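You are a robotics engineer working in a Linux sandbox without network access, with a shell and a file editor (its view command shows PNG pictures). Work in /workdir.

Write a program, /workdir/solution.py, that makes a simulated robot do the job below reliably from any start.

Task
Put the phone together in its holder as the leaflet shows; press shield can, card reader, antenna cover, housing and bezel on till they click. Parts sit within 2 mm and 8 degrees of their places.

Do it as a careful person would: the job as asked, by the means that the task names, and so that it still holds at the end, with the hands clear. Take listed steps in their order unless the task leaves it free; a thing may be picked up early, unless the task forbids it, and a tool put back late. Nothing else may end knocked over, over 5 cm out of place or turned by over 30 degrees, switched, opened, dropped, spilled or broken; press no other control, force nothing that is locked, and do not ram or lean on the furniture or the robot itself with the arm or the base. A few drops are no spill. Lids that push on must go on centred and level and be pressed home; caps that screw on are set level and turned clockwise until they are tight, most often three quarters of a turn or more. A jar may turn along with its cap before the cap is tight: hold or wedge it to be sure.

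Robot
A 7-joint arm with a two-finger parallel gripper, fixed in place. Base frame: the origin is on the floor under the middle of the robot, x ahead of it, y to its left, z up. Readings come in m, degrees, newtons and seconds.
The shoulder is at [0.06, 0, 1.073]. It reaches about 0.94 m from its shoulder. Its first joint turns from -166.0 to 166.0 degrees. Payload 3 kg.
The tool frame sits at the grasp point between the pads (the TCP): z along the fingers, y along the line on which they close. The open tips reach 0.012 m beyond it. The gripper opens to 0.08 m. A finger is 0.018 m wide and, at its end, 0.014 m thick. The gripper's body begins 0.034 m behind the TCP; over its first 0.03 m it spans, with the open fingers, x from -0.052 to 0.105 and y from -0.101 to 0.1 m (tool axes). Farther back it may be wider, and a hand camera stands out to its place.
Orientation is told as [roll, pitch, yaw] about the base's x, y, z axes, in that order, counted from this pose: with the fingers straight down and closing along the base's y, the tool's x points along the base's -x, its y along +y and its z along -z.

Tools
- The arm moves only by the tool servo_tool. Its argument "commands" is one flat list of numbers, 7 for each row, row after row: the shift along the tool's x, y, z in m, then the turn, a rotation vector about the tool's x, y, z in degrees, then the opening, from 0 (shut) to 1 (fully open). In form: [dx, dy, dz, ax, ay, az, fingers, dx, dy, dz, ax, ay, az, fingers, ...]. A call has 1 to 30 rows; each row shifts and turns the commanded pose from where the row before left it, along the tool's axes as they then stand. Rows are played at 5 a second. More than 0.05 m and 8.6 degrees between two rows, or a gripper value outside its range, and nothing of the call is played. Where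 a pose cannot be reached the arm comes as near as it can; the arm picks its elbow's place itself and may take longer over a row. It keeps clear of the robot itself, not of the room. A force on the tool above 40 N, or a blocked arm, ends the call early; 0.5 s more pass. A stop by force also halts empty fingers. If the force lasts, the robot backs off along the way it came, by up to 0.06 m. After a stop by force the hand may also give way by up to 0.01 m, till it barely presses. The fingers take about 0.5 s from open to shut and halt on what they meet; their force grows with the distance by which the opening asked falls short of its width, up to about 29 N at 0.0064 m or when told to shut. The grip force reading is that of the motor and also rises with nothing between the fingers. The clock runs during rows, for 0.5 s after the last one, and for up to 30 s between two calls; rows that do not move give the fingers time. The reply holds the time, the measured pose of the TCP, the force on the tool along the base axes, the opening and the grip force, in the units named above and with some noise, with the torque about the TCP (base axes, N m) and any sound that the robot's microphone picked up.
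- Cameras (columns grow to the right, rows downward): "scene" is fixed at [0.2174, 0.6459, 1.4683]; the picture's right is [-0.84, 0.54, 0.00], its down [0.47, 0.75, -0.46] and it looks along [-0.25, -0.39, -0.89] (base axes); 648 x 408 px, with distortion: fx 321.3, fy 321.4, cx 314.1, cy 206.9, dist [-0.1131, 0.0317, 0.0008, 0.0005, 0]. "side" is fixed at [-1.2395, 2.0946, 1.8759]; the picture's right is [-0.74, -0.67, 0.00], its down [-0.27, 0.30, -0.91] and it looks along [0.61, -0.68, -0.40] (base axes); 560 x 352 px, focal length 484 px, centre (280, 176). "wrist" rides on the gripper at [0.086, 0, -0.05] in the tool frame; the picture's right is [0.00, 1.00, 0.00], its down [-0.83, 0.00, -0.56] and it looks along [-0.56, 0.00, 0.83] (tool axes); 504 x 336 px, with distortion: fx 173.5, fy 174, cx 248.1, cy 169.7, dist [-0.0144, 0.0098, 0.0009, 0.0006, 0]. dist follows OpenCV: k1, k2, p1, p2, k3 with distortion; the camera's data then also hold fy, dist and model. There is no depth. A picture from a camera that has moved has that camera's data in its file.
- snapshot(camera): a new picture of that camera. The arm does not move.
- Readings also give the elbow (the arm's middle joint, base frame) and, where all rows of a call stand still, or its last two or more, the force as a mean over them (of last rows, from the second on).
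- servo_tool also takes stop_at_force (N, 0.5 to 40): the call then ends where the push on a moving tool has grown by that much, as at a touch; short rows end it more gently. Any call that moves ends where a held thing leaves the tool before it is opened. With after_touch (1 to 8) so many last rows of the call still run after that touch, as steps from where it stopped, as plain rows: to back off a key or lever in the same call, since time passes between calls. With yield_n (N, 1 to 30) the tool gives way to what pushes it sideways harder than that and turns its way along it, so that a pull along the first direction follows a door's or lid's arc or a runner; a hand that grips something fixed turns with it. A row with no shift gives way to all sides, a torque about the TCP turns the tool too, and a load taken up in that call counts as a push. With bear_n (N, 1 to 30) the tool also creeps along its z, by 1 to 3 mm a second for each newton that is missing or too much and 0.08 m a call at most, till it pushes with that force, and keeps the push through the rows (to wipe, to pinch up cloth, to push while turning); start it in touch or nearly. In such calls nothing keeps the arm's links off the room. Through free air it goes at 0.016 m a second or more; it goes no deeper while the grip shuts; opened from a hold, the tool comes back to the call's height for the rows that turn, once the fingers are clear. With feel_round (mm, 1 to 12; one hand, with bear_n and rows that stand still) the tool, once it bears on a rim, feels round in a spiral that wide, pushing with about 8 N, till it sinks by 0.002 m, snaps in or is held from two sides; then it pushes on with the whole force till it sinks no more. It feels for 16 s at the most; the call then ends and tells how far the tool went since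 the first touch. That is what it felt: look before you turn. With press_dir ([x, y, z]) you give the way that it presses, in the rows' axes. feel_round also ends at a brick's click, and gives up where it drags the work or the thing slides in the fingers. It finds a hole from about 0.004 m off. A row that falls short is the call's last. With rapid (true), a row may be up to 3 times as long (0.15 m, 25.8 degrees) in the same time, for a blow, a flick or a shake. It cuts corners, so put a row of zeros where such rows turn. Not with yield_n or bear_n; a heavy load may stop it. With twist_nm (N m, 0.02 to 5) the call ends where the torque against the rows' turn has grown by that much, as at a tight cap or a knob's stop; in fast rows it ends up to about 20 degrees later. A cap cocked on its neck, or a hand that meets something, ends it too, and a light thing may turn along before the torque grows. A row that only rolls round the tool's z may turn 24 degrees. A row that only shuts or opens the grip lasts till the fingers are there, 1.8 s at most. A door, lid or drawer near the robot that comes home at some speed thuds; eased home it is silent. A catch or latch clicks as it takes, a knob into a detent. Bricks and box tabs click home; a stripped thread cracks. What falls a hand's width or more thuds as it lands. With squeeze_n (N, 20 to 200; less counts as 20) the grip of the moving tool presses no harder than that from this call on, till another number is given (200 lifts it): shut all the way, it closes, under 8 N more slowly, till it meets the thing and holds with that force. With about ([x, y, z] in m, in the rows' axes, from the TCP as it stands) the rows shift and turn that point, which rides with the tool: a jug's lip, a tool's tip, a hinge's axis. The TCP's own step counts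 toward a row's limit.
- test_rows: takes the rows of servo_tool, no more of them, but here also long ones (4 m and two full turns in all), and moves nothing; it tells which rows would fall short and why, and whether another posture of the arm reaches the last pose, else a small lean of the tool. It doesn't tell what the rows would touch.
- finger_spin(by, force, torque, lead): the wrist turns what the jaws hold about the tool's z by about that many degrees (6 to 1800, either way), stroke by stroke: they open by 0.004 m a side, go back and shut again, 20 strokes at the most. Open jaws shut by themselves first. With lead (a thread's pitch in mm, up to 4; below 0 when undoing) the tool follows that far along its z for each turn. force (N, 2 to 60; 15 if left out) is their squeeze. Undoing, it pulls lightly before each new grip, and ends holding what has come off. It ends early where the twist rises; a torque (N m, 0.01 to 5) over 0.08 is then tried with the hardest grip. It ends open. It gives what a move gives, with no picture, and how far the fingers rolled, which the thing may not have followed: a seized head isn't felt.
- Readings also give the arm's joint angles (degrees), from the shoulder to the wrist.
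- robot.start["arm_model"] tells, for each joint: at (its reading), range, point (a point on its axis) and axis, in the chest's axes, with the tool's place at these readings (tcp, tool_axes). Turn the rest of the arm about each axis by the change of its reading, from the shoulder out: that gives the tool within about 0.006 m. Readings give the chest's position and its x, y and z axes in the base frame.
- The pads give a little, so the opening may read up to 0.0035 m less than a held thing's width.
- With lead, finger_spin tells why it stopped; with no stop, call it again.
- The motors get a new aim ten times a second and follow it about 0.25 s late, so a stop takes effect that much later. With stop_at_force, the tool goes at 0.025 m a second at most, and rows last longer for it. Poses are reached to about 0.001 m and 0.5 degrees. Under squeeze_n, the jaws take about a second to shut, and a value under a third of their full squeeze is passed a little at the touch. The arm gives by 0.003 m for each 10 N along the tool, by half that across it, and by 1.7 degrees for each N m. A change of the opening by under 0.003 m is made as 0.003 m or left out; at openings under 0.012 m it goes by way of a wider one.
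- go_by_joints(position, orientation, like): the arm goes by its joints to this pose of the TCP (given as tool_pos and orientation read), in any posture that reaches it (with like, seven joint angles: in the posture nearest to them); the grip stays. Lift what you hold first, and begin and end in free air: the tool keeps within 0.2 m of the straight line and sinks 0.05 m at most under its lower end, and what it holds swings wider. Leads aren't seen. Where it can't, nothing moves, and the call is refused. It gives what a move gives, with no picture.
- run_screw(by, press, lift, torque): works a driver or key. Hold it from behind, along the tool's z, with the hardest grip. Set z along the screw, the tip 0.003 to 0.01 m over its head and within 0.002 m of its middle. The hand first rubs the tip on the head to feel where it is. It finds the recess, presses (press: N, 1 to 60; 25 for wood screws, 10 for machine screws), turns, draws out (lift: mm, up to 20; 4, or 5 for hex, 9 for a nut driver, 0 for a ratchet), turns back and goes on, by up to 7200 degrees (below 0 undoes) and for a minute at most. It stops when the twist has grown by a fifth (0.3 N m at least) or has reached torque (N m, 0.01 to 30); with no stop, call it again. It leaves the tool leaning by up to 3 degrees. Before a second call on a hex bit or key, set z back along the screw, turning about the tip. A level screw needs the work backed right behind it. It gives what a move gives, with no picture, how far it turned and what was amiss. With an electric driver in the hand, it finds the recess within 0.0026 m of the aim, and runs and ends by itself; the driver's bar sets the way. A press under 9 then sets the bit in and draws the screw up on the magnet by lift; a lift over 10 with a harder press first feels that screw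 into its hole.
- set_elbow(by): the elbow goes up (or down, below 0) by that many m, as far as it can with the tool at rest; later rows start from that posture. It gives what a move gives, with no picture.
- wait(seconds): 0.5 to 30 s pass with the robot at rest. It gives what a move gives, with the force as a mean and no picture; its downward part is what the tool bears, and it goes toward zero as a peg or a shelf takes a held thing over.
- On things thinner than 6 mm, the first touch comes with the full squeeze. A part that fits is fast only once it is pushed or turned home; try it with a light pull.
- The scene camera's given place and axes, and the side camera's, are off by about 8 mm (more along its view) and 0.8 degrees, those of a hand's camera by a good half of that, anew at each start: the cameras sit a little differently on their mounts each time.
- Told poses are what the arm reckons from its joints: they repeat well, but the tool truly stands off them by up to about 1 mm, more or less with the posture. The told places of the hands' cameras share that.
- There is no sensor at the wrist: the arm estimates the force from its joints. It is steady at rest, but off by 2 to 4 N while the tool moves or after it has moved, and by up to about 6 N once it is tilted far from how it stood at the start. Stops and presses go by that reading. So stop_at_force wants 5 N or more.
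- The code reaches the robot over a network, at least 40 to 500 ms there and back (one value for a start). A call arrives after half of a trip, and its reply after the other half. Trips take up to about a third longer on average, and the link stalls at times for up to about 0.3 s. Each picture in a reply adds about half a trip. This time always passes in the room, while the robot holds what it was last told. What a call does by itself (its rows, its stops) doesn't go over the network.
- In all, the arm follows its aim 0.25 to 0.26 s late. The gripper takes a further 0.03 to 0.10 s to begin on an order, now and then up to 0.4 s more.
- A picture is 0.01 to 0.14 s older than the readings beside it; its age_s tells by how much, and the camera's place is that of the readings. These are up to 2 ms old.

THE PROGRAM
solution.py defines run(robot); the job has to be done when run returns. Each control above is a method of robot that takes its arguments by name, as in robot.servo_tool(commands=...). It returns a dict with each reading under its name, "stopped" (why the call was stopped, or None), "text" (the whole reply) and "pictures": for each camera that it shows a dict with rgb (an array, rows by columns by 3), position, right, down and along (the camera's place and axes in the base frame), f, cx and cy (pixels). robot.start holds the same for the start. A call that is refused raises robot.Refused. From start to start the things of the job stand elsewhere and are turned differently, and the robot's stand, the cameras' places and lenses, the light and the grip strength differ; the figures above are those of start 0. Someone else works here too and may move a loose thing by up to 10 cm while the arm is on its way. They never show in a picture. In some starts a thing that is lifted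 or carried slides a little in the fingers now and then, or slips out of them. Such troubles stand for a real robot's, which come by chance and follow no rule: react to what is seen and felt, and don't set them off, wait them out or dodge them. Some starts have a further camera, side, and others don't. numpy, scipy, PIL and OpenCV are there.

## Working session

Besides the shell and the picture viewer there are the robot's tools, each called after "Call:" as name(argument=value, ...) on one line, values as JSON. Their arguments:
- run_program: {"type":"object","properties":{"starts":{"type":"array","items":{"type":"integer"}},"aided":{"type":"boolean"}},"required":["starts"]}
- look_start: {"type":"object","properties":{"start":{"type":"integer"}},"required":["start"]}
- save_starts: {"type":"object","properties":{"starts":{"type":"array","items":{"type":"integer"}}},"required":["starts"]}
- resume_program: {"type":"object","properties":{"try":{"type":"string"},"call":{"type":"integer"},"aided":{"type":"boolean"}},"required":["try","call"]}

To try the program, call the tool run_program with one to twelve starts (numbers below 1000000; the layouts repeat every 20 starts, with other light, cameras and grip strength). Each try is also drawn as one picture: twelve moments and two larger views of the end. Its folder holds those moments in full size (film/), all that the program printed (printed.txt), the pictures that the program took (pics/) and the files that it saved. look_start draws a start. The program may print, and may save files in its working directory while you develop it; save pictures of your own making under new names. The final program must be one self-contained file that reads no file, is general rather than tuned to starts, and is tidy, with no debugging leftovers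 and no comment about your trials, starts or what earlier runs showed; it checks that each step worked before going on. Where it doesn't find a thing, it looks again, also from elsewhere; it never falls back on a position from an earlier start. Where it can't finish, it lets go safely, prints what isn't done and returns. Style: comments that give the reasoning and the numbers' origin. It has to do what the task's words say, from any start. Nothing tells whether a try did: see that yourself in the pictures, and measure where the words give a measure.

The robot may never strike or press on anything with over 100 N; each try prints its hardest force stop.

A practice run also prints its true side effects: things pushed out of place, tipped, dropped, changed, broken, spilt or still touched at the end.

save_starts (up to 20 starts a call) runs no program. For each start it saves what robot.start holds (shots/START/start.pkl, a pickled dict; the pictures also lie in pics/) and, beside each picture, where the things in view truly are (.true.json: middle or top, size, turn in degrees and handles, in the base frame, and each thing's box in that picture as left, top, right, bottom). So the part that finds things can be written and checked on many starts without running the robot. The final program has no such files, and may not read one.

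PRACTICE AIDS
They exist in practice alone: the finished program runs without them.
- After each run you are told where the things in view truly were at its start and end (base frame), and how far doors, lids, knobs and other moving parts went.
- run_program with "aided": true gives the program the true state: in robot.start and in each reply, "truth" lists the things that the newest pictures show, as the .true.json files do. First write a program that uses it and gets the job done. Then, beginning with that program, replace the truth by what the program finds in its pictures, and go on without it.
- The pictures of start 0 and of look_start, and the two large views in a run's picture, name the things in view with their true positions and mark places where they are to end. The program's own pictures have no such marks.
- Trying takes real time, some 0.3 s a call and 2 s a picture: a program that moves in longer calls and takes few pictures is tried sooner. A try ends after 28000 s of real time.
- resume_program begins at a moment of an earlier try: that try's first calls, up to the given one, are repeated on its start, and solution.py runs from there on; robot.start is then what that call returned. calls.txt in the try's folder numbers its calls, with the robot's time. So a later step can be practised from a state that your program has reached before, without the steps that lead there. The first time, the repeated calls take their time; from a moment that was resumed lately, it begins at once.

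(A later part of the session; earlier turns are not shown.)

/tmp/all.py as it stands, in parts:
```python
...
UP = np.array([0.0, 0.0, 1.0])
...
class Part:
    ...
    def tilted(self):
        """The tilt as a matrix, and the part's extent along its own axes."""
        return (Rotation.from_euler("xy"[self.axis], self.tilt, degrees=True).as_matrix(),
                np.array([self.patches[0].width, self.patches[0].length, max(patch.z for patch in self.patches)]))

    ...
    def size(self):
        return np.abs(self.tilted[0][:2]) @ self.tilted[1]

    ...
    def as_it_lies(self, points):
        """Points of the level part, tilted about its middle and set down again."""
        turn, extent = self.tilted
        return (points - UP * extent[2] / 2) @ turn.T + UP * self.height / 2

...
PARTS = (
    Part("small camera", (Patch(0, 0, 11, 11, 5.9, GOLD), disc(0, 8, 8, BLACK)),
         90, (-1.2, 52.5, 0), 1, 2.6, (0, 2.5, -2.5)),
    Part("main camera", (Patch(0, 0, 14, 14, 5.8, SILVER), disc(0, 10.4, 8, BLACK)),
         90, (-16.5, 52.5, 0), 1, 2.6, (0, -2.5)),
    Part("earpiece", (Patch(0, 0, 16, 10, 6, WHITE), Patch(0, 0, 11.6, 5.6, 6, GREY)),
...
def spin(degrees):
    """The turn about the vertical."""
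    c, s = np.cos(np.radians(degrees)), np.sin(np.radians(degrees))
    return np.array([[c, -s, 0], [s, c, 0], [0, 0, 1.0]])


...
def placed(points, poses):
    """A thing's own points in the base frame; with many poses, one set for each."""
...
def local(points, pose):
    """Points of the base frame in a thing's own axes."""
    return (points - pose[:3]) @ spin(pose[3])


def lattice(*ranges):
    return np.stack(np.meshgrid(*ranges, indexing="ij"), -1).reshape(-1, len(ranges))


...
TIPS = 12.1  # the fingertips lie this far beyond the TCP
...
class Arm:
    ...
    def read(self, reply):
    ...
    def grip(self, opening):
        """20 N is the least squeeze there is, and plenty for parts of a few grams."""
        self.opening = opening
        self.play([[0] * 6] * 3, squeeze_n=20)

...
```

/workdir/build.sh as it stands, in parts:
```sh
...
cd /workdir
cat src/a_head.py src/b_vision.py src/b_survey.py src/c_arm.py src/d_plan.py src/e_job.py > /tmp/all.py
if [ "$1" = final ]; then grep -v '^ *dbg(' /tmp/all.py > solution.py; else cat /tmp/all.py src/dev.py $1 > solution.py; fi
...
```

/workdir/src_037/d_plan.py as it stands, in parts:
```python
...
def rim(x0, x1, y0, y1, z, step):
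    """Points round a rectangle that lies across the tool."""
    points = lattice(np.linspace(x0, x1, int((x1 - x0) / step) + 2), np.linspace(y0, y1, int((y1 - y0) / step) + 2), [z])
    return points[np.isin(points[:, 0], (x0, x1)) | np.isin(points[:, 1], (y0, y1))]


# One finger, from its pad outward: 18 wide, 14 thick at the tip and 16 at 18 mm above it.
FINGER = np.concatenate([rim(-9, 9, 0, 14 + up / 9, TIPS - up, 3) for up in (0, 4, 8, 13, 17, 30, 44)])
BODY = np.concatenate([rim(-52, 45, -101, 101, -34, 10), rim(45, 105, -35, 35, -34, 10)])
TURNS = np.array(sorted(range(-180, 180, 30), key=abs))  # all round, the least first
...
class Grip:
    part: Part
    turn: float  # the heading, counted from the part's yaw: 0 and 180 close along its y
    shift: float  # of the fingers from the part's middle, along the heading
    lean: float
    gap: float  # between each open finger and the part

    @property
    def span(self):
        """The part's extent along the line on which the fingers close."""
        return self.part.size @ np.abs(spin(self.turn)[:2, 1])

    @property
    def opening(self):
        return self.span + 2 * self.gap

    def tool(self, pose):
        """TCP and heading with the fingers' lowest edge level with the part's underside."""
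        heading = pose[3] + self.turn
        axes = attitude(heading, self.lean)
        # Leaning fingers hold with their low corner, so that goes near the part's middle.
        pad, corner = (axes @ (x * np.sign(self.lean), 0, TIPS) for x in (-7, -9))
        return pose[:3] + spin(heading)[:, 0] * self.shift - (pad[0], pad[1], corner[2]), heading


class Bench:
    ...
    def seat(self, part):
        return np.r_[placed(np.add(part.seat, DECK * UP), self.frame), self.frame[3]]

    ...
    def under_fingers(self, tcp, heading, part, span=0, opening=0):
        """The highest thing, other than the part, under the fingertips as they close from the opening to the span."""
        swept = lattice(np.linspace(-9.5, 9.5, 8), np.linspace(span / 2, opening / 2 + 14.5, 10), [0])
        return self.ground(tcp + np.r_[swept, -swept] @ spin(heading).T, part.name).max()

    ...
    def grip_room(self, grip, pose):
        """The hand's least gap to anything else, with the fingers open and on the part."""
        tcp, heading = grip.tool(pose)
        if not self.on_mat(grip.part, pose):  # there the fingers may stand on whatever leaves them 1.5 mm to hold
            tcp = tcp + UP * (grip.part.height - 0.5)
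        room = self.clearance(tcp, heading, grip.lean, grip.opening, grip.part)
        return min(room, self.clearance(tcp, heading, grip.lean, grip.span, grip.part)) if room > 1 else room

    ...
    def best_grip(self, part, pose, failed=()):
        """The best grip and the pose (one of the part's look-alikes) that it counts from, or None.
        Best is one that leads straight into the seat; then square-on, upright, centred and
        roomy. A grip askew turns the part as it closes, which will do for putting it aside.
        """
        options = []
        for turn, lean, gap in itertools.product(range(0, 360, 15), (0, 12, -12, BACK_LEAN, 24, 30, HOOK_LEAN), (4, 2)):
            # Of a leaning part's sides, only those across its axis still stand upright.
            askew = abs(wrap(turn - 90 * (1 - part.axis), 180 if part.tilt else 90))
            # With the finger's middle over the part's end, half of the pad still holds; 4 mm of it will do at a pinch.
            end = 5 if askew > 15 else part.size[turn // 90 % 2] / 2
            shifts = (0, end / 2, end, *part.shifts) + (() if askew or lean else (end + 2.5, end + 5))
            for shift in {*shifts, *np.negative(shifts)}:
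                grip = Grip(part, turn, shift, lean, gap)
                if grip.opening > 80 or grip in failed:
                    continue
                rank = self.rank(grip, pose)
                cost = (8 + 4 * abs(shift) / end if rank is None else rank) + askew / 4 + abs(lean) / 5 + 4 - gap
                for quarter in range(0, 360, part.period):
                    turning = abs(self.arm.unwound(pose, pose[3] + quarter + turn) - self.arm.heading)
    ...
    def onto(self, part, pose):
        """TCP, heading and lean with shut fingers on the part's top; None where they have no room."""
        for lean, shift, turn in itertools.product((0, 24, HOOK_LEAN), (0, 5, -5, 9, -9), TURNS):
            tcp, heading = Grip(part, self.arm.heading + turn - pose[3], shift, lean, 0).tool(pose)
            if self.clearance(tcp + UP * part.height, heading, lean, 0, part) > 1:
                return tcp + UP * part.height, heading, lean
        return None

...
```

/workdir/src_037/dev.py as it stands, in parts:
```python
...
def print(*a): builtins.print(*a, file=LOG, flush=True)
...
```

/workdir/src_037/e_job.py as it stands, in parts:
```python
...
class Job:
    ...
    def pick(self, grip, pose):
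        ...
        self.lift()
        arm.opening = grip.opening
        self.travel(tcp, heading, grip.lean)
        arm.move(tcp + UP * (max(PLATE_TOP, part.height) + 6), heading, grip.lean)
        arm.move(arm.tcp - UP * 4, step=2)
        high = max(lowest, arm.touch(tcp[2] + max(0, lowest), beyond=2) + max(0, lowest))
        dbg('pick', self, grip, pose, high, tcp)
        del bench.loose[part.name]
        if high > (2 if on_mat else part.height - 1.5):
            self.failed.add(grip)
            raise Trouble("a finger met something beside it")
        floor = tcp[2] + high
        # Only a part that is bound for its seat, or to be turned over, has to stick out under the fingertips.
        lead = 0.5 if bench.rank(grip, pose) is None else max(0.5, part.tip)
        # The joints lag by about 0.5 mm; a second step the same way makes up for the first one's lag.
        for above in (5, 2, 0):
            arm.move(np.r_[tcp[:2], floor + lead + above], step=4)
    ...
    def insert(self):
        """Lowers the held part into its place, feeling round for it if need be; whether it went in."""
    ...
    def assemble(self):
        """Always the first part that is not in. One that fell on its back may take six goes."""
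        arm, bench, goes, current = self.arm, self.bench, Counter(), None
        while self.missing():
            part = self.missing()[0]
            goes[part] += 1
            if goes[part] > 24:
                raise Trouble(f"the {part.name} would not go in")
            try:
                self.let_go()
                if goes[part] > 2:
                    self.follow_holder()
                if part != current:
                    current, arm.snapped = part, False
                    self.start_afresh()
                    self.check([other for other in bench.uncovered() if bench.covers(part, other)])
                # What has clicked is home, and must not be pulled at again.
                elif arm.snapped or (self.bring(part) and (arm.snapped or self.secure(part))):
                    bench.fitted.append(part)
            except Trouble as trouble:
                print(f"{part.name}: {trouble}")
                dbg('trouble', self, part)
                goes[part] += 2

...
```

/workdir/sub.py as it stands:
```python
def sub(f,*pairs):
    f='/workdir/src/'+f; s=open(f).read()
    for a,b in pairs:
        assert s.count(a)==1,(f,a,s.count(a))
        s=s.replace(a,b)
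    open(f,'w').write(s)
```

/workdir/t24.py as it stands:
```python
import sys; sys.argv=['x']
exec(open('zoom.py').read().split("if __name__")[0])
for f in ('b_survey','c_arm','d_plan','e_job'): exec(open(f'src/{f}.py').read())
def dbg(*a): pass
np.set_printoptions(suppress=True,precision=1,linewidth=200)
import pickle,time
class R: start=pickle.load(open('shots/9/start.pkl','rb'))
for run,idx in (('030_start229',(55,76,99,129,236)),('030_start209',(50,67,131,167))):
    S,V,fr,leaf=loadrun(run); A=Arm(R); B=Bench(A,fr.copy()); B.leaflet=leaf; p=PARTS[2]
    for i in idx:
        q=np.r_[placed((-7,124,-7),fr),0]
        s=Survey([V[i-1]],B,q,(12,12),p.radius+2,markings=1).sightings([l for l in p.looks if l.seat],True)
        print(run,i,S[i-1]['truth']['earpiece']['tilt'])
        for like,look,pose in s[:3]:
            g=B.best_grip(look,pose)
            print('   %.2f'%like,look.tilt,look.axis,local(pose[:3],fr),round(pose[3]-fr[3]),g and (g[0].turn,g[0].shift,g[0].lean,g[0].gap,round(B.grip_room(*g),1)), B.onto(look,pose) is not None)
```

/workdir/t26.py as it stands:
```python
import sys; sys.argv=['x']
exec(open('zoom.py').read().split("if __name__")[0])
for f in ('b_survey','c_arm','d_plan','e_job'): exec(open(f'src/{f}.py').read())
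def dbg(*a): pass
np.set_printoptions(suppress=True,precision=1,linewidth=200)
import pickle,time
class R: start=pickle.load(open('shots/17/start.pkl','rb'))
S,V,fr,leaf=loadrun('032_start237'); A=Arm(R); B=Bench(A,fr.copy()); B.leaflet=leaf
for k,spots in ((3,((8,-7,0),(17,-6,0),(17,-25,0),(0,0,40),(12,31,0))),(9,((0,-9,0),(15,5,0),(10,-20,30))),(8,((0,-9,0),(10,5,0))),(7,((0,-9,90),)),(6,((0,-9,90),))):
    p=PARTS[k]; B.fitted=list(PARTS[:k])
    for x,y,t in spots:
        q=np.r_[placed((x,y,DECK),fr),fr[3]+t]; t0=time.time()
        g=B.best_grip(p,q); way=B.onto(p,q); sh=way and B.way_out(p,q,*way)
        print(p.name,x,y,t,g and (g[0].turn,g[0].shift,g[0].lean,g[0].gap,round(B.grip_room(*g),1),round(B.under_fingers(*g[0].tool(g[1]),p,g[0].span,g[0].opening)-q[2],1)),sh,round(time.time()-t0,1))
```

```bash
cd /workdir && python - <<'EOF'
import sys; sys.path.insert(0,'/workdir')
from sub import sub
sub('d_plan.py',
('''FINGER = np.concatenate([rim(-9, 9, 0, 14 + up / 9, TIPS - up, 3) for up in (0, 4, 8, 13, 17, 30, 44)])
''','''FINGER = np.concatenate([lattice(np.linspace(-9, 9, 7), np.linspace(0, 14, 6), [TIPS]),
                         *(rim(-9, 9, 0, 14 + up / 9, TIPS - up, 3) for up in (4, 8, 13, 17, 30, 44))])
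'''),
('''    def tool(self, pose):
''','''    @property
    def top(self):
        """How high the part stands at the finger where it is lower."""
        width, length, height = self.part.tilted[1]
        along, across, z = (self.part.as_it_lies(rim(-width / 2, width / 2, -length / 2, length / 2, height, 2)) @ spin(self.turn)).T
        between = np.abs(along - self.shift) < 9
        return min(z[between & (side * across > (side * across[between]).max(initial=0) - 2)].max(initial=0) for side in (1, -1))

    def tool(self, pose):
'''),
('''            tcp = tcp + UP * (grip.part.height - 0.5)''','''            tcp = tcp + UP * (grip.top - 0.5)'''),
('''            end = 5 if askew > 15 else part.size[turn // 90 % 2] / 2
''','''            end = 5 if askew > 15 else part.size[turn // 90 % 2] / 2 - part.patches[0].radius
'''))
sub('e_job.py',
('''            if goes[part] > 24:''','''            if goes[part] > 36:'''),
('''        if high > (2 if on_mat else part.height - 1.5):''','''        if high > (2 if on_mat else grip.top - 1.5):'''))
EOF
cat > t27.py <<'EOF'
exec(open('t26.py').read().split("for k,spots")[0])
for k in (11,10,2):
  for look in PARTS[k].looks:
    if look.tilt in (0,30,-30) and look.seat: print(look.name,look.tilt,look.axis,round(look.height,1),[round(Grip(look,t,s,0,4).top,1) for t,s in ((0,0),(90,0),(0,10),(90,10),(90,-10),(45,0),(0,80))])
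B.fitted=list(PARTS[:11]); look=[l for l in PARTS[11].looks if l.tilt==-30 and l.axis==1 and l.seat][0]
t0=time.time(); q=np.r_[placed((-64,-1,0),fr),fr[3]]; print(B.best_grip(look,q),time.time()-t0)
B.fitted=list(PARTS[:5]); q=B.seat(PARTS[5])+(0,0,1,0); way=B.onto(PARTS[5],q); print(local(way[0],fr),way[1]-fr[3],way[2],B.under_fingers(*way[:2],PARTS[5])-fr[2])
EOF
OMP_NUM_THREADS=1 timeout 550 python t27.py; cat t8.py
```

```text
back housing 0 0 14.0 [np.float64(14.0), np.float64(14.0), np.float64(14.0), np.float64(14.0), np.float64(14.0), np.float64(14.0), np.float64(0.0)]
back housing 30 0 77.1 [np.float64(12.1), np.float64(51.5), np.float64(12.1), np.float64(57.4), np.float64(45.6), np.float64(23.9), np.float64(0.0)]
back housing 30 1 42.1 [np.float64(33.4), np.float64(12.1), np.float64(27.6), np.float64(12.1), np.float64(12.1), np.float64(12.1), np.float64(0.0)]
back housing -30 0 77.1 [np.float64(12.1), np.float64(51.5), np.float64(12.1), np.float64(45.6), np.float64(57.4), np.float64(23.9), np.float64(0.0)]
back housing -30 1 42.1 [np.float64(33.4), np.float64(12.1), np.float64(39.2), np.float64(12.1), np.float64(12.1), np.float64(12.1), np.float64(0.0)]
pouch battery 0 0 7.5 [np.float64(7.5), np.float64(7.5), np.float64(7.5), np.float64(7.5), np.float64(7.5), np.float64(7.5), np.float64(0.0)]
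pouch battery 30 0 32.5 [np.float64(6.5), np.float64(25.8), np.float64(6.5), np.float64(31.5), np.float64(20.0), np.float64(7.5), np.float64(0.0)]
pouch battery 30 1 30.5 [np.float64(24.7), np.float64(6.5), np.float64(19.0), np.float64(6.5), np.float64(6.5), np.float64(7.5), np.float64(0.0)]
pouch battery -30 0 32.5 [np.float64(6.5), np.float64(25.8), np.float64(6.5), np.float64(20.0), np.float64(31.5), np.float64(7.5), np.float64(0.0)]
pouch battery -30 1 30.5 [np.float64(24.7), np.float64(6.5), np.float64(30.5), np.float64(6.5), np.float64(6.5), np.float64(7.5), np.float64(0.0)]
earpiece 0 1 6.0 [np.float64(6.0), np.float64(6.0), np.float64(6.0), np.float64(6.0), np.float64(6.0), np.float64(6.0), np.float64(0.0)]
earpiece 30 0 10.2 [np.float64(6.0), np.float64(10.2), np.float64(6.0), np.float64(10.2), np.float64(7.7), np.float64(6.0), np.float64(0.0)]
earpiece 30 1 13.2 [np.float64(13.2), np.float64(6.1), np.float64(8.8), np.float64(6.1), np.float64(6.1), np.float64(6.1), np.float64(0.0)]
None 0.5654656887054443
[ 12.9 -47.2  45.6] 164.911501303579 0 32.0
import time,pickle,sys
exec(''.join(open(f'src/{f}.py').read() for f in('a_head','b_vision','b_survey','c_arm','d_plan')))
from data import load
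np.set_printoptions(suppress=True,linewidth=200,precision=1)
class R: pass
for n in range(20):
    S,T=load(n); r=R(); r.start=pickle.load(open(f'shots/{n}/start.pkl','rb')); a=Arm(r)
    P=lambda t,z=747:np.array([t['centre'][0]*1000,t['centre'][1]*1000,z,t['yaw']])
    B=Bench(a,P(T['phone frame'])); l=T['phone leaflet']; B.leaflet=np.r_[(np.array(l['centre'])*1000-spin(l['yaw'])[:,1]*96.5)[:2],740,l['yaw']]
    B.loose={p.name:(p,P(T[p.name])) for p in PARTS}; out=[]; t0=time.time()
    for p in PARTS:
        g=B.best_grip(*B.loose[p.name])
        if g is None: out.append(p.name+' NONE')
        else:
            room=B.grip_room(*g); d=B.rank(*g) is not None; a.tcp,a.heading=g[0].tool(g[1])
            if room<2.5:
                s=f"{p.name[:7]} {'D' if d else 'A'} t{wrap(g[0].turn,90):g} s{g[0].shift:g} l{g[0].lean} g{g[0].gap} r{room:.1f}"
                if not d:
                    q=B.free_pose(g[0]); g2=B.best_grip(p,q); s+=f' >{B.grip_room(g[0],q):.0f},{B.rank(*g2)}'
                out.append(s)
        del B.loose[p.name]; B.fitted.append(p)
    print(n,round(B.mat[3]+90-a.bearing(B.mat)),round(time.time()-t0,1),' | '.join(out))
```

```bash
cd /workdir && python - <<'EOF'
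import sys; sys.path.insert(0,'/workdir')
from sub import sub
sub('d_plan.py',
('''        """How high the part stands at the finger where it is lower."""
        width, length, height = self.part.tilted[1]
        along, across, z = (self.part.as_it_lies(rim(-width / 2, width / 2, -length / 2, length / 2, height, 2)) @ spin(self.turn)).T
        between = np.abs(along - self.shift) < 9
        return min(z[between & (side * across > (side * across[between]).max(initial=0) - 2)].max(initial=0) for side in (1, -1))
''','''        """How high the part stands where the pads meet it; of a leaning part, on the lower side."""
        width, length, height = self.part.tilted[1] / (2, 2, 1)
        edge = self.part.as_it_lies(rim(-width, width, -length, length, height, 2)) @ spin(self.turn)
        _, across, z = edge[np.abs(edge[:, 0] - self.shift) < 9].T
        return min(z[out > out.max(initial=0) - 2].max(initial=0) for out in (across, -across))
'''))
EOF
(OMP_NUM_THREADS=1 timeout 550 python t8.py > /tmp/t8.txt 2>&1 &) ; OMP_NUM_THREADS=1 timeout 550 python t24.py | cut -c1-150; sleep 45; cat /tmp/t8.txt | cut -c1-200
```

```text
030_start229 55 45
   1.20 50 1 [ -7.7 122.2  -7. ] 432 (15, 0, 0, 4, np.float64(4.6)) True
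   1.19 50 1 [ -5.8 126.8  -7. ] 240 (210, 0, 0, 4, np.float64(1.4)) True
   1.17 30 1 [ -7.7 122.8  -7. ] 68 (15, np.float64(-7.828203230275509), 0, 4, np.float64(5.1)) True
030_start229 76 45
   1.15 50 1 [ -6.  127.3  -7. ] 245 (195, np.float64(3.420217103424624), -12, 4, np.float64(1.4)) True
   1.13 30 1 [ -7.9 122.9  -7. ] 68 (15, np.float64(-3.9141016151377546), 0, 4, np.float64(2.8)) True
   1.12 30 1 [ -7.9 122.9  -7. ] 428 (15, np.float64(-7.828203230275509), 0, 4, np.float64(5.2)) True
030_start229 99 44
   1.19 50 1 [ -7.1 123.5  -7. ] 433 (15, 0, 0, 4, np.float64(4.3)) True
   1.16 50 1 [ -5.8 126.7  -7. ] 241 (210, 0, 0, 4, np.float64(1.0)) True
   1.12 30 1 [ -7.7 122.8  -7. ] 428 (15, np.float64(-3.9141016151377546), 0, 4, np.float64(2.9)) True
030_start229 129 43
   1.21 50 1 [ -8.2 122.3  -7. ] 74 (15, 0, 0, 4, np.float64(3.6)) True
   1.16 30 1 [ -8.2 122.8  -7. ] 70 (15, np.float64(-3.9141016151377546), 0, 4, np.float64(3.9)) True
   0.84 30 0 [ -9.2 123.6  -7. ] 72 None False
030_start229 236 37
   1.52 30 1 [ -7.2 124.8  -7. ] 76 (15, np.float64(-7.828203230275509), 0, 4, np.float64(5.2)) True
   1.48 0 1 [ -6.7 127.1  -7. ] 76 None False
   1.28 50 1 [ -6.6 127.1  -7. ] 256 (195, np.float64(-6.840434206849248), 0, 4, np.float64(3.2)) True
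030_start209 50 47
   1.02 30 1 [ -6.2 125.9  -7. ] 241 None True
   1.02 50 1 [ -8.1 122.   -7. ] 427 (15, np.float64(-3.420217103424624), 0, 4, np.float64(3.1)) True
   1.02 50 1 [ -6.  126.4  -7. ] 240 (210, 0, 0, 4, np.float64(1.8)) True
030_start209 67 47
   1.14 50 1 [ -8.2 123.   -7. ] 68 (15, np.float64(-3.420217103424624), 0, 4, np.float64(3.2)) True
   1.05 30 1 [ -8.7 122.3  -7. ] 66 (15, np.float64(-7.828203230275509), 0, 4, np.float64(4.3)) True
   1.02 30 1 [ -7.1 125.7  -7. ] 242 None True
030_start209 131 40
   1.31 30 1 [ -6.9 124.3  -7. ] 71 (15, np.float64(-3.0), 0, 4, np.float64(4.8)) True
   1.31 30 1 [ -6.9 124.3  -7. ] 431 (15, 0, 0, 4, np.float64(3.0)) True
   1.27 50 1 [ -6.6 124.1  -7. ] 78 (0, 0, -12, 4, np.float64(2.9)) True
030_start209 167 40
   1.02 50 1 [ -7.6 122.8  -7. ] 82 (0, np.float64(-3.420217103424624), 0, 4, np.float64(3.5)) True
   1.00 30 1 [ -7.5 124.7  -7. ] 75 (15, np.float64(-3.9141016151377546), 0, 4, np.float64(4.1)) True
   0.99 30 1 [ -7.5 124.8  -7. ] 435 (15, np.float64(-3.9141016151377546), 0, 4, np.float64(3.9)) True
0 -18 1.9 
1 -27 1.2 
2 -21 1.2 main ca D t0 s-2.5 l0 g4 r2.2
3 -10 2.1 earpiec A t0 s0 l0 g4 r1.9 >10,0
4 -6 1.8 earpiec D t0 s0 l0 g2 r1.9
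5 -19 1.9 haptic  D t0 s-3.5 l0 g2 r2.4
6 -23 2.5 
7 -14 1.1 
8 -6 0.8 
9 -25 17.3 
10 -14 5.3 card re D t0 s0 l0 g4 r1.6
11 -6 1.1 
12 -24 0.9 antenna D t0 s-5 l0 g2 r1.6
13 2 0.8 
14 -21 1.7 card re D t0 s0 l0 g4 r2.2
15 -24 1.0 
16 -8 1.0 
17 -13 1.6 
18 -21 3.6 
19 -14 6.4 
```

```bash
cd /workdir && ls && cat build.sh && wc -l src/*.py
```

```text
anom.py
base.py
build.sh
cal1.py
cal2.npy
cal2.py
cal20.pkl
cal20b.pkl
cal3.py
cal4.py
cal5.npy
chaos.py
data.py
ep.sh
ex1.py
ex2.py
ex3.py
ex4.py
ex5.py
ex6.py
f1.py
final_033.py
geo.py
k1.py
l1.py
lay.py
leaf.py
mkexp.py
o0
o1
o1.py
o2.py
pics
raw.py
refine.py
runs
sheet.py
shots
show.py
show2.py
show3.py
solution.py
src
src_023
src_024
src_027
src_032
src_037
src_old
start0
sub.py
summ.py
sv0.pkl
sv1.pkl
t1.py
t10.py
t11.py
t12.py
t13.py
t14.py
t15.py
t16.py
t17.py
t18.py
t19.py
t2.py
t20.py
t21.py
t22.py
t23.py
t24.py
t25.py
t26.py
t27.py
t3.py
t4.py
t5.py
t6.py
t7.py
t8.py
t9.py
tr.py
tr2.py
v
vis0.py
x1.py
x2.py
x3.py
x4.py
x5.py
x6.py
x7.py
z2.py
z3.py
zoom.py
#!/bin/bash
cd /workdir
cat src/a_head.py src/b_vision.py src/b_survey.py src/c_arm.py src/d_plan.py src/e_job.py > /tmp/all.py
if [ "$1" = final ]; then grep -v '^ *dbg(' /tmp/all.py > solution.py; else cat /tmp/all.py src/dev.py $1 > solution.py; fi
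python -c "import ast;ast.parse(open('/workdir/solution.py').read())"; wc -l solution.py
   189 src/a_head.py
   182 src/b_survey.py
   217 src/b_vision.py
   125 src/c_arm.py
   214 src/core.py
   285 src/d_plan.py
    83 src/dev.py
    11 src/e1.py
    25 src/e2.py
   517 src/e_job.py
  1848 total
```

```bash
cd /workdir && cat src/a_head.py src/b_vision.py
```

```text
"""Assemble the phone in its holder, step by step as the leaflet shows.

The hand camera is calibrated on the phone frame's gold dots, the loose parts are
found by their outlines and markings, and each is gripped, lowered by touch into
its place, checked and, where the task says so, pressed till it clicks.

Units are mm, degrees and newtons. A pose is (x, y, z of the underside, yaw).
"""
import itertools
import re
from collections import Counter
from contextlib import suppress
from dataclasses import dataclass, replace
from functools import cached_property

import cv2
import numpy as np
from scipy.optimize import least_squares
from scipy.spatial.transform import Rotation

UP = np.array([0.0, 0.0, 1.0])
DOWN = np.diag([-1.0, 1.0, -1.0])  # the tool's axes at roll = pitch = yaw = 0

# ---------------------------------------------------------------- the things
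# Sizes were measured in rectified pictures of the hand camera, heights by touch.
# They are given in the phone frame's axes: origin in its middle, y to the cameras.
MAT, MAT_THICKNESS = (460, 240), 7
PLATE, PLATE_TOP = (96, 176), 18  # the holder's base plate, centred on the mat
STOPS, STOPS_TOP = ((77, 72), (32, 146)), 25  # the blocks round the frame, as two crossed boxes
DECK = 27.0  # the floor of the frame's pockets, above the mat
RIBS = 2.6  # the pockets' walls, above the deck
GUIDES = (((25.8, -48.5, DECK), (-25.8, -48.5, DECK)), (3.5, 12), 8.4)  # the antenna cover's: places, size, height
PHONE = (60, 130)
# Only the battery's pocket has room for the fingers; the frame round it counts as ribs: places and sizes.
RIBBED = (((0, 41.25, 0), (60, 47.5)), ((0, -50.25, 0), (60, 29.5)),
          ((27.25, 0, 0), (5.5, 130)), ((-27.25, 0, 0), (5.5, 130)))
GOLD_DOTS = np.array([[x, y, DECK] for x in (-25.6, 25.6) for y in (19, -37)])

# Typical colours in the hand camera; only their differences within a part count.
SILVER, WHITE, GREY, BLACK = (125, 124, 120), (185, 182, 176), (85, 85, 85), (42, 42, 44)
GOLD, ORANGE, RED = (140, 115, 55), (160, 84, 42), (138, 49, 46)
GREEN, BLUE, NAVY = (40, 93, 63), (44, 75, 125), (31, 32, 42)


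@dataclass(frozen=True)
class Patch:
    """A level rectangle with rounded corners, or a disc, seen on top of a thing."""
    x: float
    y: float
    width: float
    length: float
    z: float
    colour: tuple = GREY
    radius: float = 0.6


def disc(x, diameter, z, colour, y=0):
    return Patch(x, y, diameter, diameter, z, colour, diameter / 2)


@dataclass(frozen=True)
class Part:
    name: str
    patches: tuple  # the outline first, then the markings from below upward
    period: int  # it looks the same after a turn by this much
    seat: tuple  # its middle in the frame and its underside above the deck; None while overturned
    axis: int  # the fingers close along its x (0) or y (1): there they have room at the seat
    tip: float  # fingertips above its underside: just clear of the ribs round its seat
    shifts: tuple = (0,)  # where the fingers may sit along its other axis, best first
    clicks: bool = False
    tilt: float = 0  # about its axis, while it leans on some edge

    @cached_property
    def tilted(self):
        """The tilt as a matrix, and the part's extent along its own axes."""
        return (Rotation.from_euler("xy"[self.axis], self.tilt, degrees=True).as_matrix(),
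                np.array([self.patches[0].width, self.patches[0].length, max(patch.z for patch in self.patches)]))

    @cached_property
    def size(self):
        return np.abs(self.tilted[0][:2]) @ self.tilted[1]

    @cached_property
    def height(self):
        return np.abs(self.tilted[0][2]) @ self.tilted[1]

    @property
    def radius(self):
        return np.hypot(*self.size) / 2

    def as_it_lies(self, points):
        """Points of the level part, tilted about its middle and set down again."""
        turn, extent = self.tilted
        return (points - UP * extent[2] / 2) @ turn.T + UP * self.height / 2

    @property
    def looks(self):
        """The ways it can lie: upright, upside down, on its long side, or leaning.

        Only its top is marked. To turn it over, the fingers close along x and hold it near one end
        of y, for a long lever. Their corners reach 4.5 mm down its sides, so that the rest hangs free.
        """
        body, (short, long) = self.patches[0], sorted(self.size)
        back = Part(self.name, (Patch(0, 0, short, long, self.height, body.colour),), 180,
                    None, 0, self.height - 4.5, (long / 2 - max(3, body.radius),))
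        side = Part(self.name, (Patch(0, 0, long, body.z, short, body.colour),), 180, None, 0, 0)
        # A level look still matches at a tilt of 20 degrees, and past 60 a part topples.
        return (self, back, side, *(replace(look, period=360, axis=way % 2, tilt=tilt * (1 if way < 2 else -1))
                                    for look in (self, back) for way in range(look.period // 90) for tilt in (30, 50)))


PARTS = (
    Part("small camera", (Patch(0, 0, 11, 11, 5.9, GOLD), disc(0, 8, 8, BLACK)),
         90, (-1.2, 52.5, 0), 1, 2.6, (0, 2.5, -2.5)),
    Part("main camera", (Patch(0, 0, 14, 14, 5.8, SILVER), disc(0, 10.4, 8, BLACK)),
         90, (-16.5, 52.5, 0), 1, 2.6, (0, -2.5)),
    Part("earpiece", (Patch(0, 0, 16, 10, 6, WHITE), Patch(0, 0, 11.6, 5.6, 6, GREY)),
         180, (15.6, 52.5, 0), 1, 2.6, (0, 3)),
    Part("charging port", (Patch(0, 0, 12, 18, 5, BLUE), Patch(0, -5, 9, 8, 5, SILVER),
                           Patch(0, 5.2, 7.2, 3.2, 5, GOLD)),
         360, (4.6, -48.5, 0), 1, 2.3, (0, 3, -3)),
    Part("loudspeaker", (Patch(0, 0, 20, 18, 5.5, BLACK), Patch(0, 0, 15.3, 12.3, 5.5, SILVER)),
         180, (-14, -48.5, 0), 1, 2.5, (0, -3)),
    Part("haptic motor", (Patch(0, 0, 9, 18, 5.5, ORANGE), Patch(0, 0, 5.2, 12, 5.5, SILVER)),
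         180, (17.7, -48.5, 0), 1, 2.5, (3.5,)),
    Part("antenna cover", (Patch(0, 0, 48, 18, 4, GREY),
                           *(Patch(half * x, half * y, width, length, 4, GOLD, 0) for half in (1, -1)
                             for x, y, width, length in ((10.8, -4.2, 18.4, 1.3), (10.9, 4.2, 14, 1.3),
                                                         (2.3, -2.1, 1.3, 3), (17.4, 2.1, 1.3, 3)))),
         180, (0, -48.5, 5.5), 1, 0.8, (0, 5, -5), True),
    Part("main board", (Patch(0, 0, 50, 22, 3.6, GREEN), Patch(-10, 0, 23.4, 15.6, 6.2, SILVER, 1.5),
                        Patch(-13, 0, 11.8, 11.8, 6.2, BLACK), Patch(-2.6, 0, 5.8, 8.8, 6.2, BLACK)),
         360, (0, 31.5, 0), 0, 1.3, (0, -3)),
    Part("shield can", (Patch(0, 0, 27, 19, 4.4, SILVER),
                        *(disc(x, 1.4, 4.4, GREY, y) for x in (-9, -3, 3, 9) for y in (-5, 5))),
         180, (-10, 31.5, 3.8), 0, 1.1, (0, -3), True),
    Part("card reader", (Patch(0, 0, 16, 17, 4.2, RED), Patch(0, 0, 11.4, 12.4, 4.2, SILVER)),
         180, (14.5, 31.5, 3.8), 1, 1.1, (0, 2.5), True),
    Part("pouch battery", (Patch(0, 0, 48, 52, 7.5, BLACK), Patch(0, 21.2, 44.2, 6, 7.5, GOLD),
                           Patch(0, -15.5, 27, 7.8, 7.5, WHITE)),
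         360, (0, -9, 0), 0, 2.8, (0, 6, -6)),
    Part("back housing", (Patch(0, 0, 60, 130, 14, ORANGE, 10), Patch(-8.5, 52.5, 29.5, 14.3, 14, NAVY)),
         360, (0, 0, -2.3), 0, 3.0, (0, 10, -10), True),
    Part("camera bezel", (Patch(0, 0, 35, 20, 5.6, BLACK, 4),
                          disc(-7.3, 13, 5.6, SILVER), disc(-7.3, 10.8, 5.6, NAVY),
                          disc(7.7, 9.6, 5.6, SILVER), disc(7.7, 7.6, 5.6, NAVY)),
         360, (-8.5, 52.5, 10.3), 1, 1.4, (0, 5, -5), True),
)

# The mat, the plate and the frame's two big pockets (painted 1 mm inside their ribs).
HOLDER = (Patch(0, 0, *MAT, 0, radius=15), Patch(0, 0, *PLATE, PLATE_TOP, radius=6),
          Patch(0, 31.5, 48, 20, DECK), Patch(0, -9, 46, 50, DECK))

# The leaflet is 420 wide and leans back; its orange drawings of the phone are given as
# (x, distance up the sheet, half width, half length, slant) from the middle of its foot.
LEAFLET_HALF_WIDTH, LEAFLET_LEAN = 210, 29
LEAFLET_DRAWINGS = ((-27, 49, 17, 31, -25), (125, 44, 15, 29, 0), (151, 133, 13, 25, -22),
                    (-150, 25, 30, 12, 0))


# ---------------------------------------------------------------- geometry
def spin(degrees):
    """The turn about the vertical."""
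    c, s = np.cos(np.radians(degrees)), np.sin(np.radians(degrees))
    return np.array([[c, -s, 0], [s, c, 0], [0, 0, 1.0]])


def wrap(degrees, period=360):
    return (degrees + period / 2) % period - period / 2


def placed(points, poses):
    """A thing's own points in the base frame; with many poses, one set for each."""
    points, poses = np.asarray(points, float), np.asarray(poses, float)
    poses = poses.reshape(poses.shape[:-1] + (1,) * (points.ndim - 1) + (4,))
    c, s = np.cos(np.radians(poses[..., 3])), np.sin(np.radians(poses[..., 3]))
    x, y, z = np.moveaxis(points, -1, 0)
    return np.stack([c * x - s * y, s * x + c * y, z + 0 * c], -1) + poses[..., :3]


def local(points, pose):
    """Points of the base frame in a thing's own axes."""
    return (points - pose[:3]) @ spin(pose[3])


def lattice(*ranges):
    return np.stack(np.meshgrid(*ranges, indexing="ij"), -1).reshape(-1, len(ranges))


# ---------------------------------------------------------------- pictures
class View:
    """A picture together with the place and axes of its camera."""

    def __init__(self, picture):
        self.picture = picture
        self.rgb = picture["rgb"].astype(np.float32)
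        smooth = cv2.GaussianBlur(self.rgb, (0, 0), 0.6)
        self.du, self.dv = cv2.Scharr(smooth, -1, 1, 0) / 32, cv2.Scharr(smooth, -1, 0, 1) / 32
        self.position = np.array(picture["position"]) * 1000
        self.axes = np.array([picture["right"], picture["down"], picture["along"]], float)
        self.last_row = len(self.rgb) - 2

    def project(self, points):
        """Pixels (column, row), by OpenCV's lens model."""
        lens = self.picture
        x, y, depth = np.moveaxis((points - self.position) @ self.axes.T, -1, 0)
        # Far outside the picture the model folds back, so such rays are held at its rim.
        x, y = (np.clip(a / np.maximum(depth, 1e-3), -1.7, 1.7) for a in (x, y))
        k1, k2, p1, p2, k3 = lens.get("dist", np.zeros(5))
        r2 = x * x + y * y
        gain = 1 + r2 * (k1 + r2 * (k2 + r2 * k3))
        u = x * gain + 2 * p1 * x * y + p2 * (r2 + 2 * x * x)
        v = y * gain + 2 * p2 * x * y + p1 * (r2 + 2 * y * y)
        return np.stack([u * lens["f"] + lens["cx"], v * lens.get("fy", lens["f"]) + lens["cy"]], -1)

    def shows(self, points):
        u, v = np.moveaxis(self.project(points), -1, 0)
        return (u > 1) & (u < self.rgb.shape[1] - 2) & (v > 1) & (v < self.last_row)

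    def sample(self, image, points):
        """An image of this view's size, read where the points appear."""
        pixels = self.project(points).astype(np.float32)
        values = cv2.remap(image, pixels.reshape(len(pixels), -1, 2), None, cv2.INTER_CUBIC,
                           borderMode=cv2.BORDER_REPLICATE)
        return values.reshape(pixels.shape[:-1] + image.shape[2:])

    def sharpness(self, points):
        """Pixels per mm of a level surface at these points (root of the area's scale)."""
        rays = points - self.position
        depth = np.maximum(rays @ self.axes[2], 1)
        return self.picture["f"] * np.sqrt(np.abs(rays[..., 2]) / depth ** 3)


class HandView(View):
    """A picture of the hand camera, placed from the tool's readings.

    The camera's own told place is offset against the told TCP, and it is the TCP
    that has to get there. The mount is 3 shifts and 3 turns off the nominal one.
    """
    PLACE = np.array([86.0, 0, -50])
    AXES = np.array([[0, 1, 0], [-0.829, 0, -0.5592], [-0.5592, 0, 0.829]])
    FINGER_EDGE = np.array([11.0, 0, 14])  # tool axes: 2 mm outside the tips' near edge

    def __init__(self, picture, tcp, tool_axes, mount):
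        super().__init__(picture)
        self.tcp, self.tool_axes = tcp, tool_axes
        self.remount(mount)

    def remount(self, mount):
        self.position = self.tcp + self.tool_axes @ (self.PLACE + mount[:3])
        self.axes = Rotation.from_rotvec(mount[3:6], degrees=True).as_matrix() @ self.AXES @ self.tool_axes.T
        self.last_row = self.project(self.tcp + self.tool_axes @ self.FINGER_EDGE)[1]
        return self

    def gold_dot(self, point, reach):
        """The pixel of the gold dot (2.5 across) within reach of this point, or None."""
        u, v = self.project(point).astype(int)
        scale = self.sharpness(point)
        half = int(reach * scale) + 2
        if min(u, v) < half or u + half >= self.rgb.shape[1] or v > self.last_row - 3:
            return None
        red, green, blue = np.moveaxis(self.rgb[v - half:v + half + 1, u - half:u + half + 1], -1, 0)
        yellow = (red + green) / 2 - blue
        yellow -= np.median(yellow)
        smooth = cv2.GaussianBlur(yellow, (0, 0), 1)
        if smooth.max() < 8:  # twice what grain gives on the grey frame
            return None
        rows, columns = np.indices(yellow.shape)
        row, column = np.unravel_index(smooth.argmax(), smooth.shape)
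        weight = np.clip(yellow - smooth.max() / 4, 0, None)
        weight *= np.hypot(rows - row, columns - column) < 2 * scale + 2
        return np.array([u + (weight * columns).sum() / weight.sum(), v + (weight * rows).sum() / weight.sum()]) - half


def outline(patches, piece=3.0):
    """The patches' edges as short pieces of four points each, and their directions."""
    along = (np.arange(4) + 0.5) / 4
    points, directions = [], []
    for patch in patches:
        if patch.radius * 2 == patch.width:
            count = 8 if patch.width > piece else 3
            angle = 2 * np.pi / count * (np.arange(count)[:, None] + along)
            way = np.stack([np.cos(angle), np.sin(angle), 0 * angle], -1)
            points.append(way * patch.radius + (patch.x, patch.y, patch.z))
            directions.append(np.cross(UP, way))
            continue
        for side in range(4):
            span, across = (patch.width, patch.length)[::-1 if side % 2 else 1]
            span -= 2 * patch.radius
            if span < 2:
                continue
            count = max(1, round(span / piece))
            run = ((np.arange(count)[:, None, None] + along[:, None]) / count - 0.5) * span
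            way, inward = spin(90 * side).T[:2]
            points.append(run * way - inward * across / 2 + (patch.x, patch.y, patch.z))
            directions.append(np.broadcast_to(way, points[-1].shape))
    return np.concatenate(points), np.concatenate(directions)


def edge_score(view, edges, poses):
    """How well the picture's edges follow these, for each of some nearby poses.

    The colour step across each piece counts with either sign, as glare can turn it
    round, and by its logarithm, so that one hard shadow cannot outvote faint edges.
    """
    points, directions = edges
    middle = poses.mean(0)
    way = view.project(placed(points + directions / 10, middle)) - view.project(placed(points, middle))
    way /= np.linalg.norm(way, axis=-1, keepdims=True) + 1e-9
    spots = placed(points, poses)
    step = view.sample(view.du, spots) * way[..., 1:] - view.sample(view.dv, spots) * way[..., :1]
    return np.log1p(np.linalg.norm(step.mean(-2), axis=-1) / 4).mean(-1)


def climb(score, pose, reach, step, rounds=4):
    """The best pose within reach: tried all over in steps, then in ever finer ones."""
    pose, reach, step = (np.array(a, float) for a in (pose, reach, step))
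    for _ in range(rounds):
        tries = pose + lattice(*(np.arange(-n, n + 1) * s for n, s in zip(np.round(reach / step), step)))
        scores = np.concatenate([score(some) for some in np.array_split(tries, len(tries) // 400 + 1)])
        pose, reach, step = tries[scores.argmax()], step * (reach > 0), step / 2
    return pose, scores.max()


def fit_edges(views, edges, pose, reach, turn):
    """The pose near this one at which the edges fit best, and their score."""
    pixel = 1 / max(view.sharpness(pose[:3]) for view in views)  # an edge's peak is about this wide
    radius = np.abs(edges[0][..., :2]).max()
    return climb(lambda poses: np.mean([edge_score(view, edges, poses) for view in views], 0), pose,
                 (reach, reach, 0, turn), (pixel, pixel, 1, min(3, np.degrees(pixel / radius))))


def outline_score(views, patches, poses):
    """The edge score of things too large for one picture: each view scores the pieces that it shows."""
    points, directions = outline(patches, 8)
    shown = [view.shows(placed(points, poses.mean(0))).all(1) for view in views]
    return sum(edge_score(view, (points[seen], directions[seen]), poses) for view, seen in zip(views, shown) if seen.any())


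def find_mat(views):
    """The mat's rough pose, from where the pictures show its blue; None if they don't."""
    cell = 12.0
    xs = np.arange(-1100, 1101, cell)
    ring = lattice(*[np.arange(-25, 26) * cell] * 2, [0])
    masks = []
    for view in views:
        red, green, blue = np.moveaxis(view.rgb, -1, 0)
        # The mat has (B - R) / (B + R) near 0.45; the room's dark blue is much dimmer.
        masks.append(np.float32((blue - red > 0.22 * (blue + red)) & (green > red) & (blue > 50)))
    best, pose = 0, None
    for z in np.arange(600, 961, 15.0):  # from a low table to a high bench
        points = lattice(xs, xs, [z]).reshape(len(xs), len(xs), 3)
        votes = sum((view.sample(mask, points) - 0.3) * view.shows(points) for view, mask in zip(views, masks))
        for yaw in range(0, 180, 6):
            own = np.abs(ring @ spin(yaw))[:, :2] * 2
            on_mat, near, on_plate = ((own < size).all(1) for size in (MAT, np.add(MAT, 80), PLATE))
            kernel = 2.0 * on_mat - near - 2.0 * on_plate
            fit = cv2.filter2D(votes.astype(np.float32), -1, kernel.reshape(51, 51) / on_mat.sum())
            if fit.max() > best:
                best, pose = fit.max(), np.r_[points.reshape(-1, 3)[fit.argmax()], yaw]
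    return pose, best


def find_leaflet(views, mat):
    """The pose of the leaflet's foot beyond the mat, and how well its drawings show."""
    rim = np.array([[x, y, 0] for x in (-1, 0, 1) for y in (-1, -0.5, 0, 0.5, 1) if max(abs(x), abs(y)) == 1])
    inside, outside = (np.concatenate([(rim * (w + grow, h + grow, 0)) @ spin(slant).T + (x, y, 0)
                                       for x, y, w, h, slant in LEAFLET_DRAWINGS]) for grow in (-5, 6))
    tilt = Rotation.from_euler("x", 90 - LEAFLET_LEAN, degrees=True)
    inside, outside = tilt.apply(inside), tilt.apply(outside)
    masks = [np.float32(view.rgb[..., 0] > 1.6 * view.rgb[..., 2] + 10) for view in views]

    def in_base(poses):
        return np.c_[placed(poses[:, :3], mat), poses[:, 3] + mat[3]]

    def score(poses):
        return np.mean([view.sample(mask, placed(inside, in_base(poses)))
                        - view.sample(mask, placed(outside, in_base(poses)))
                        for view, mask in zip(views, masks)], (0, 2))

    pose, fit = climb(score, (0, 220, -MAT_THICKNESS, 0), (250, 110, 0, 25), (8, 8, 1, 3), 3)
    return in_base(pose[None])[0], fit


def calibrate(views, mount, frame):
    """Mount and frame pose that explain the gold dots in all views; and the fit's quality.

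    Views from several headings tell the two apart. The frame's height is taken as given.
    """
    def dots(x):
        return placed(GOLD_DOTS, (x[6], x[7], frame[2], x[8]))

    def misses(x):
        return np.concatenate([view.remount(x).project(dots(x)[i]) - pixel for view, i, pixel in seen])

    x = np.r_[mount, frame[[0, 1, 3]]]
    for reach in (12, 4):
        seen = [(view, i, view.remount(x).gold_dot(dot, reach)) for view in views for i, dot in enumerate(dots(x))]
        seen = [sighting for sighting in seen if sighting[2] is not None]
        if len(seen) < 12:
            return mount, frame, 0
        x = least_squares(misses, x, loss="soft_l1", f_scale=0.3).x
    good = (np.hypot(*misses(x).reshape(-1, 2).T) < 1).sum()
    return x[:6], np.array([x[6], x[7], frame[2], x[8]]), good
```

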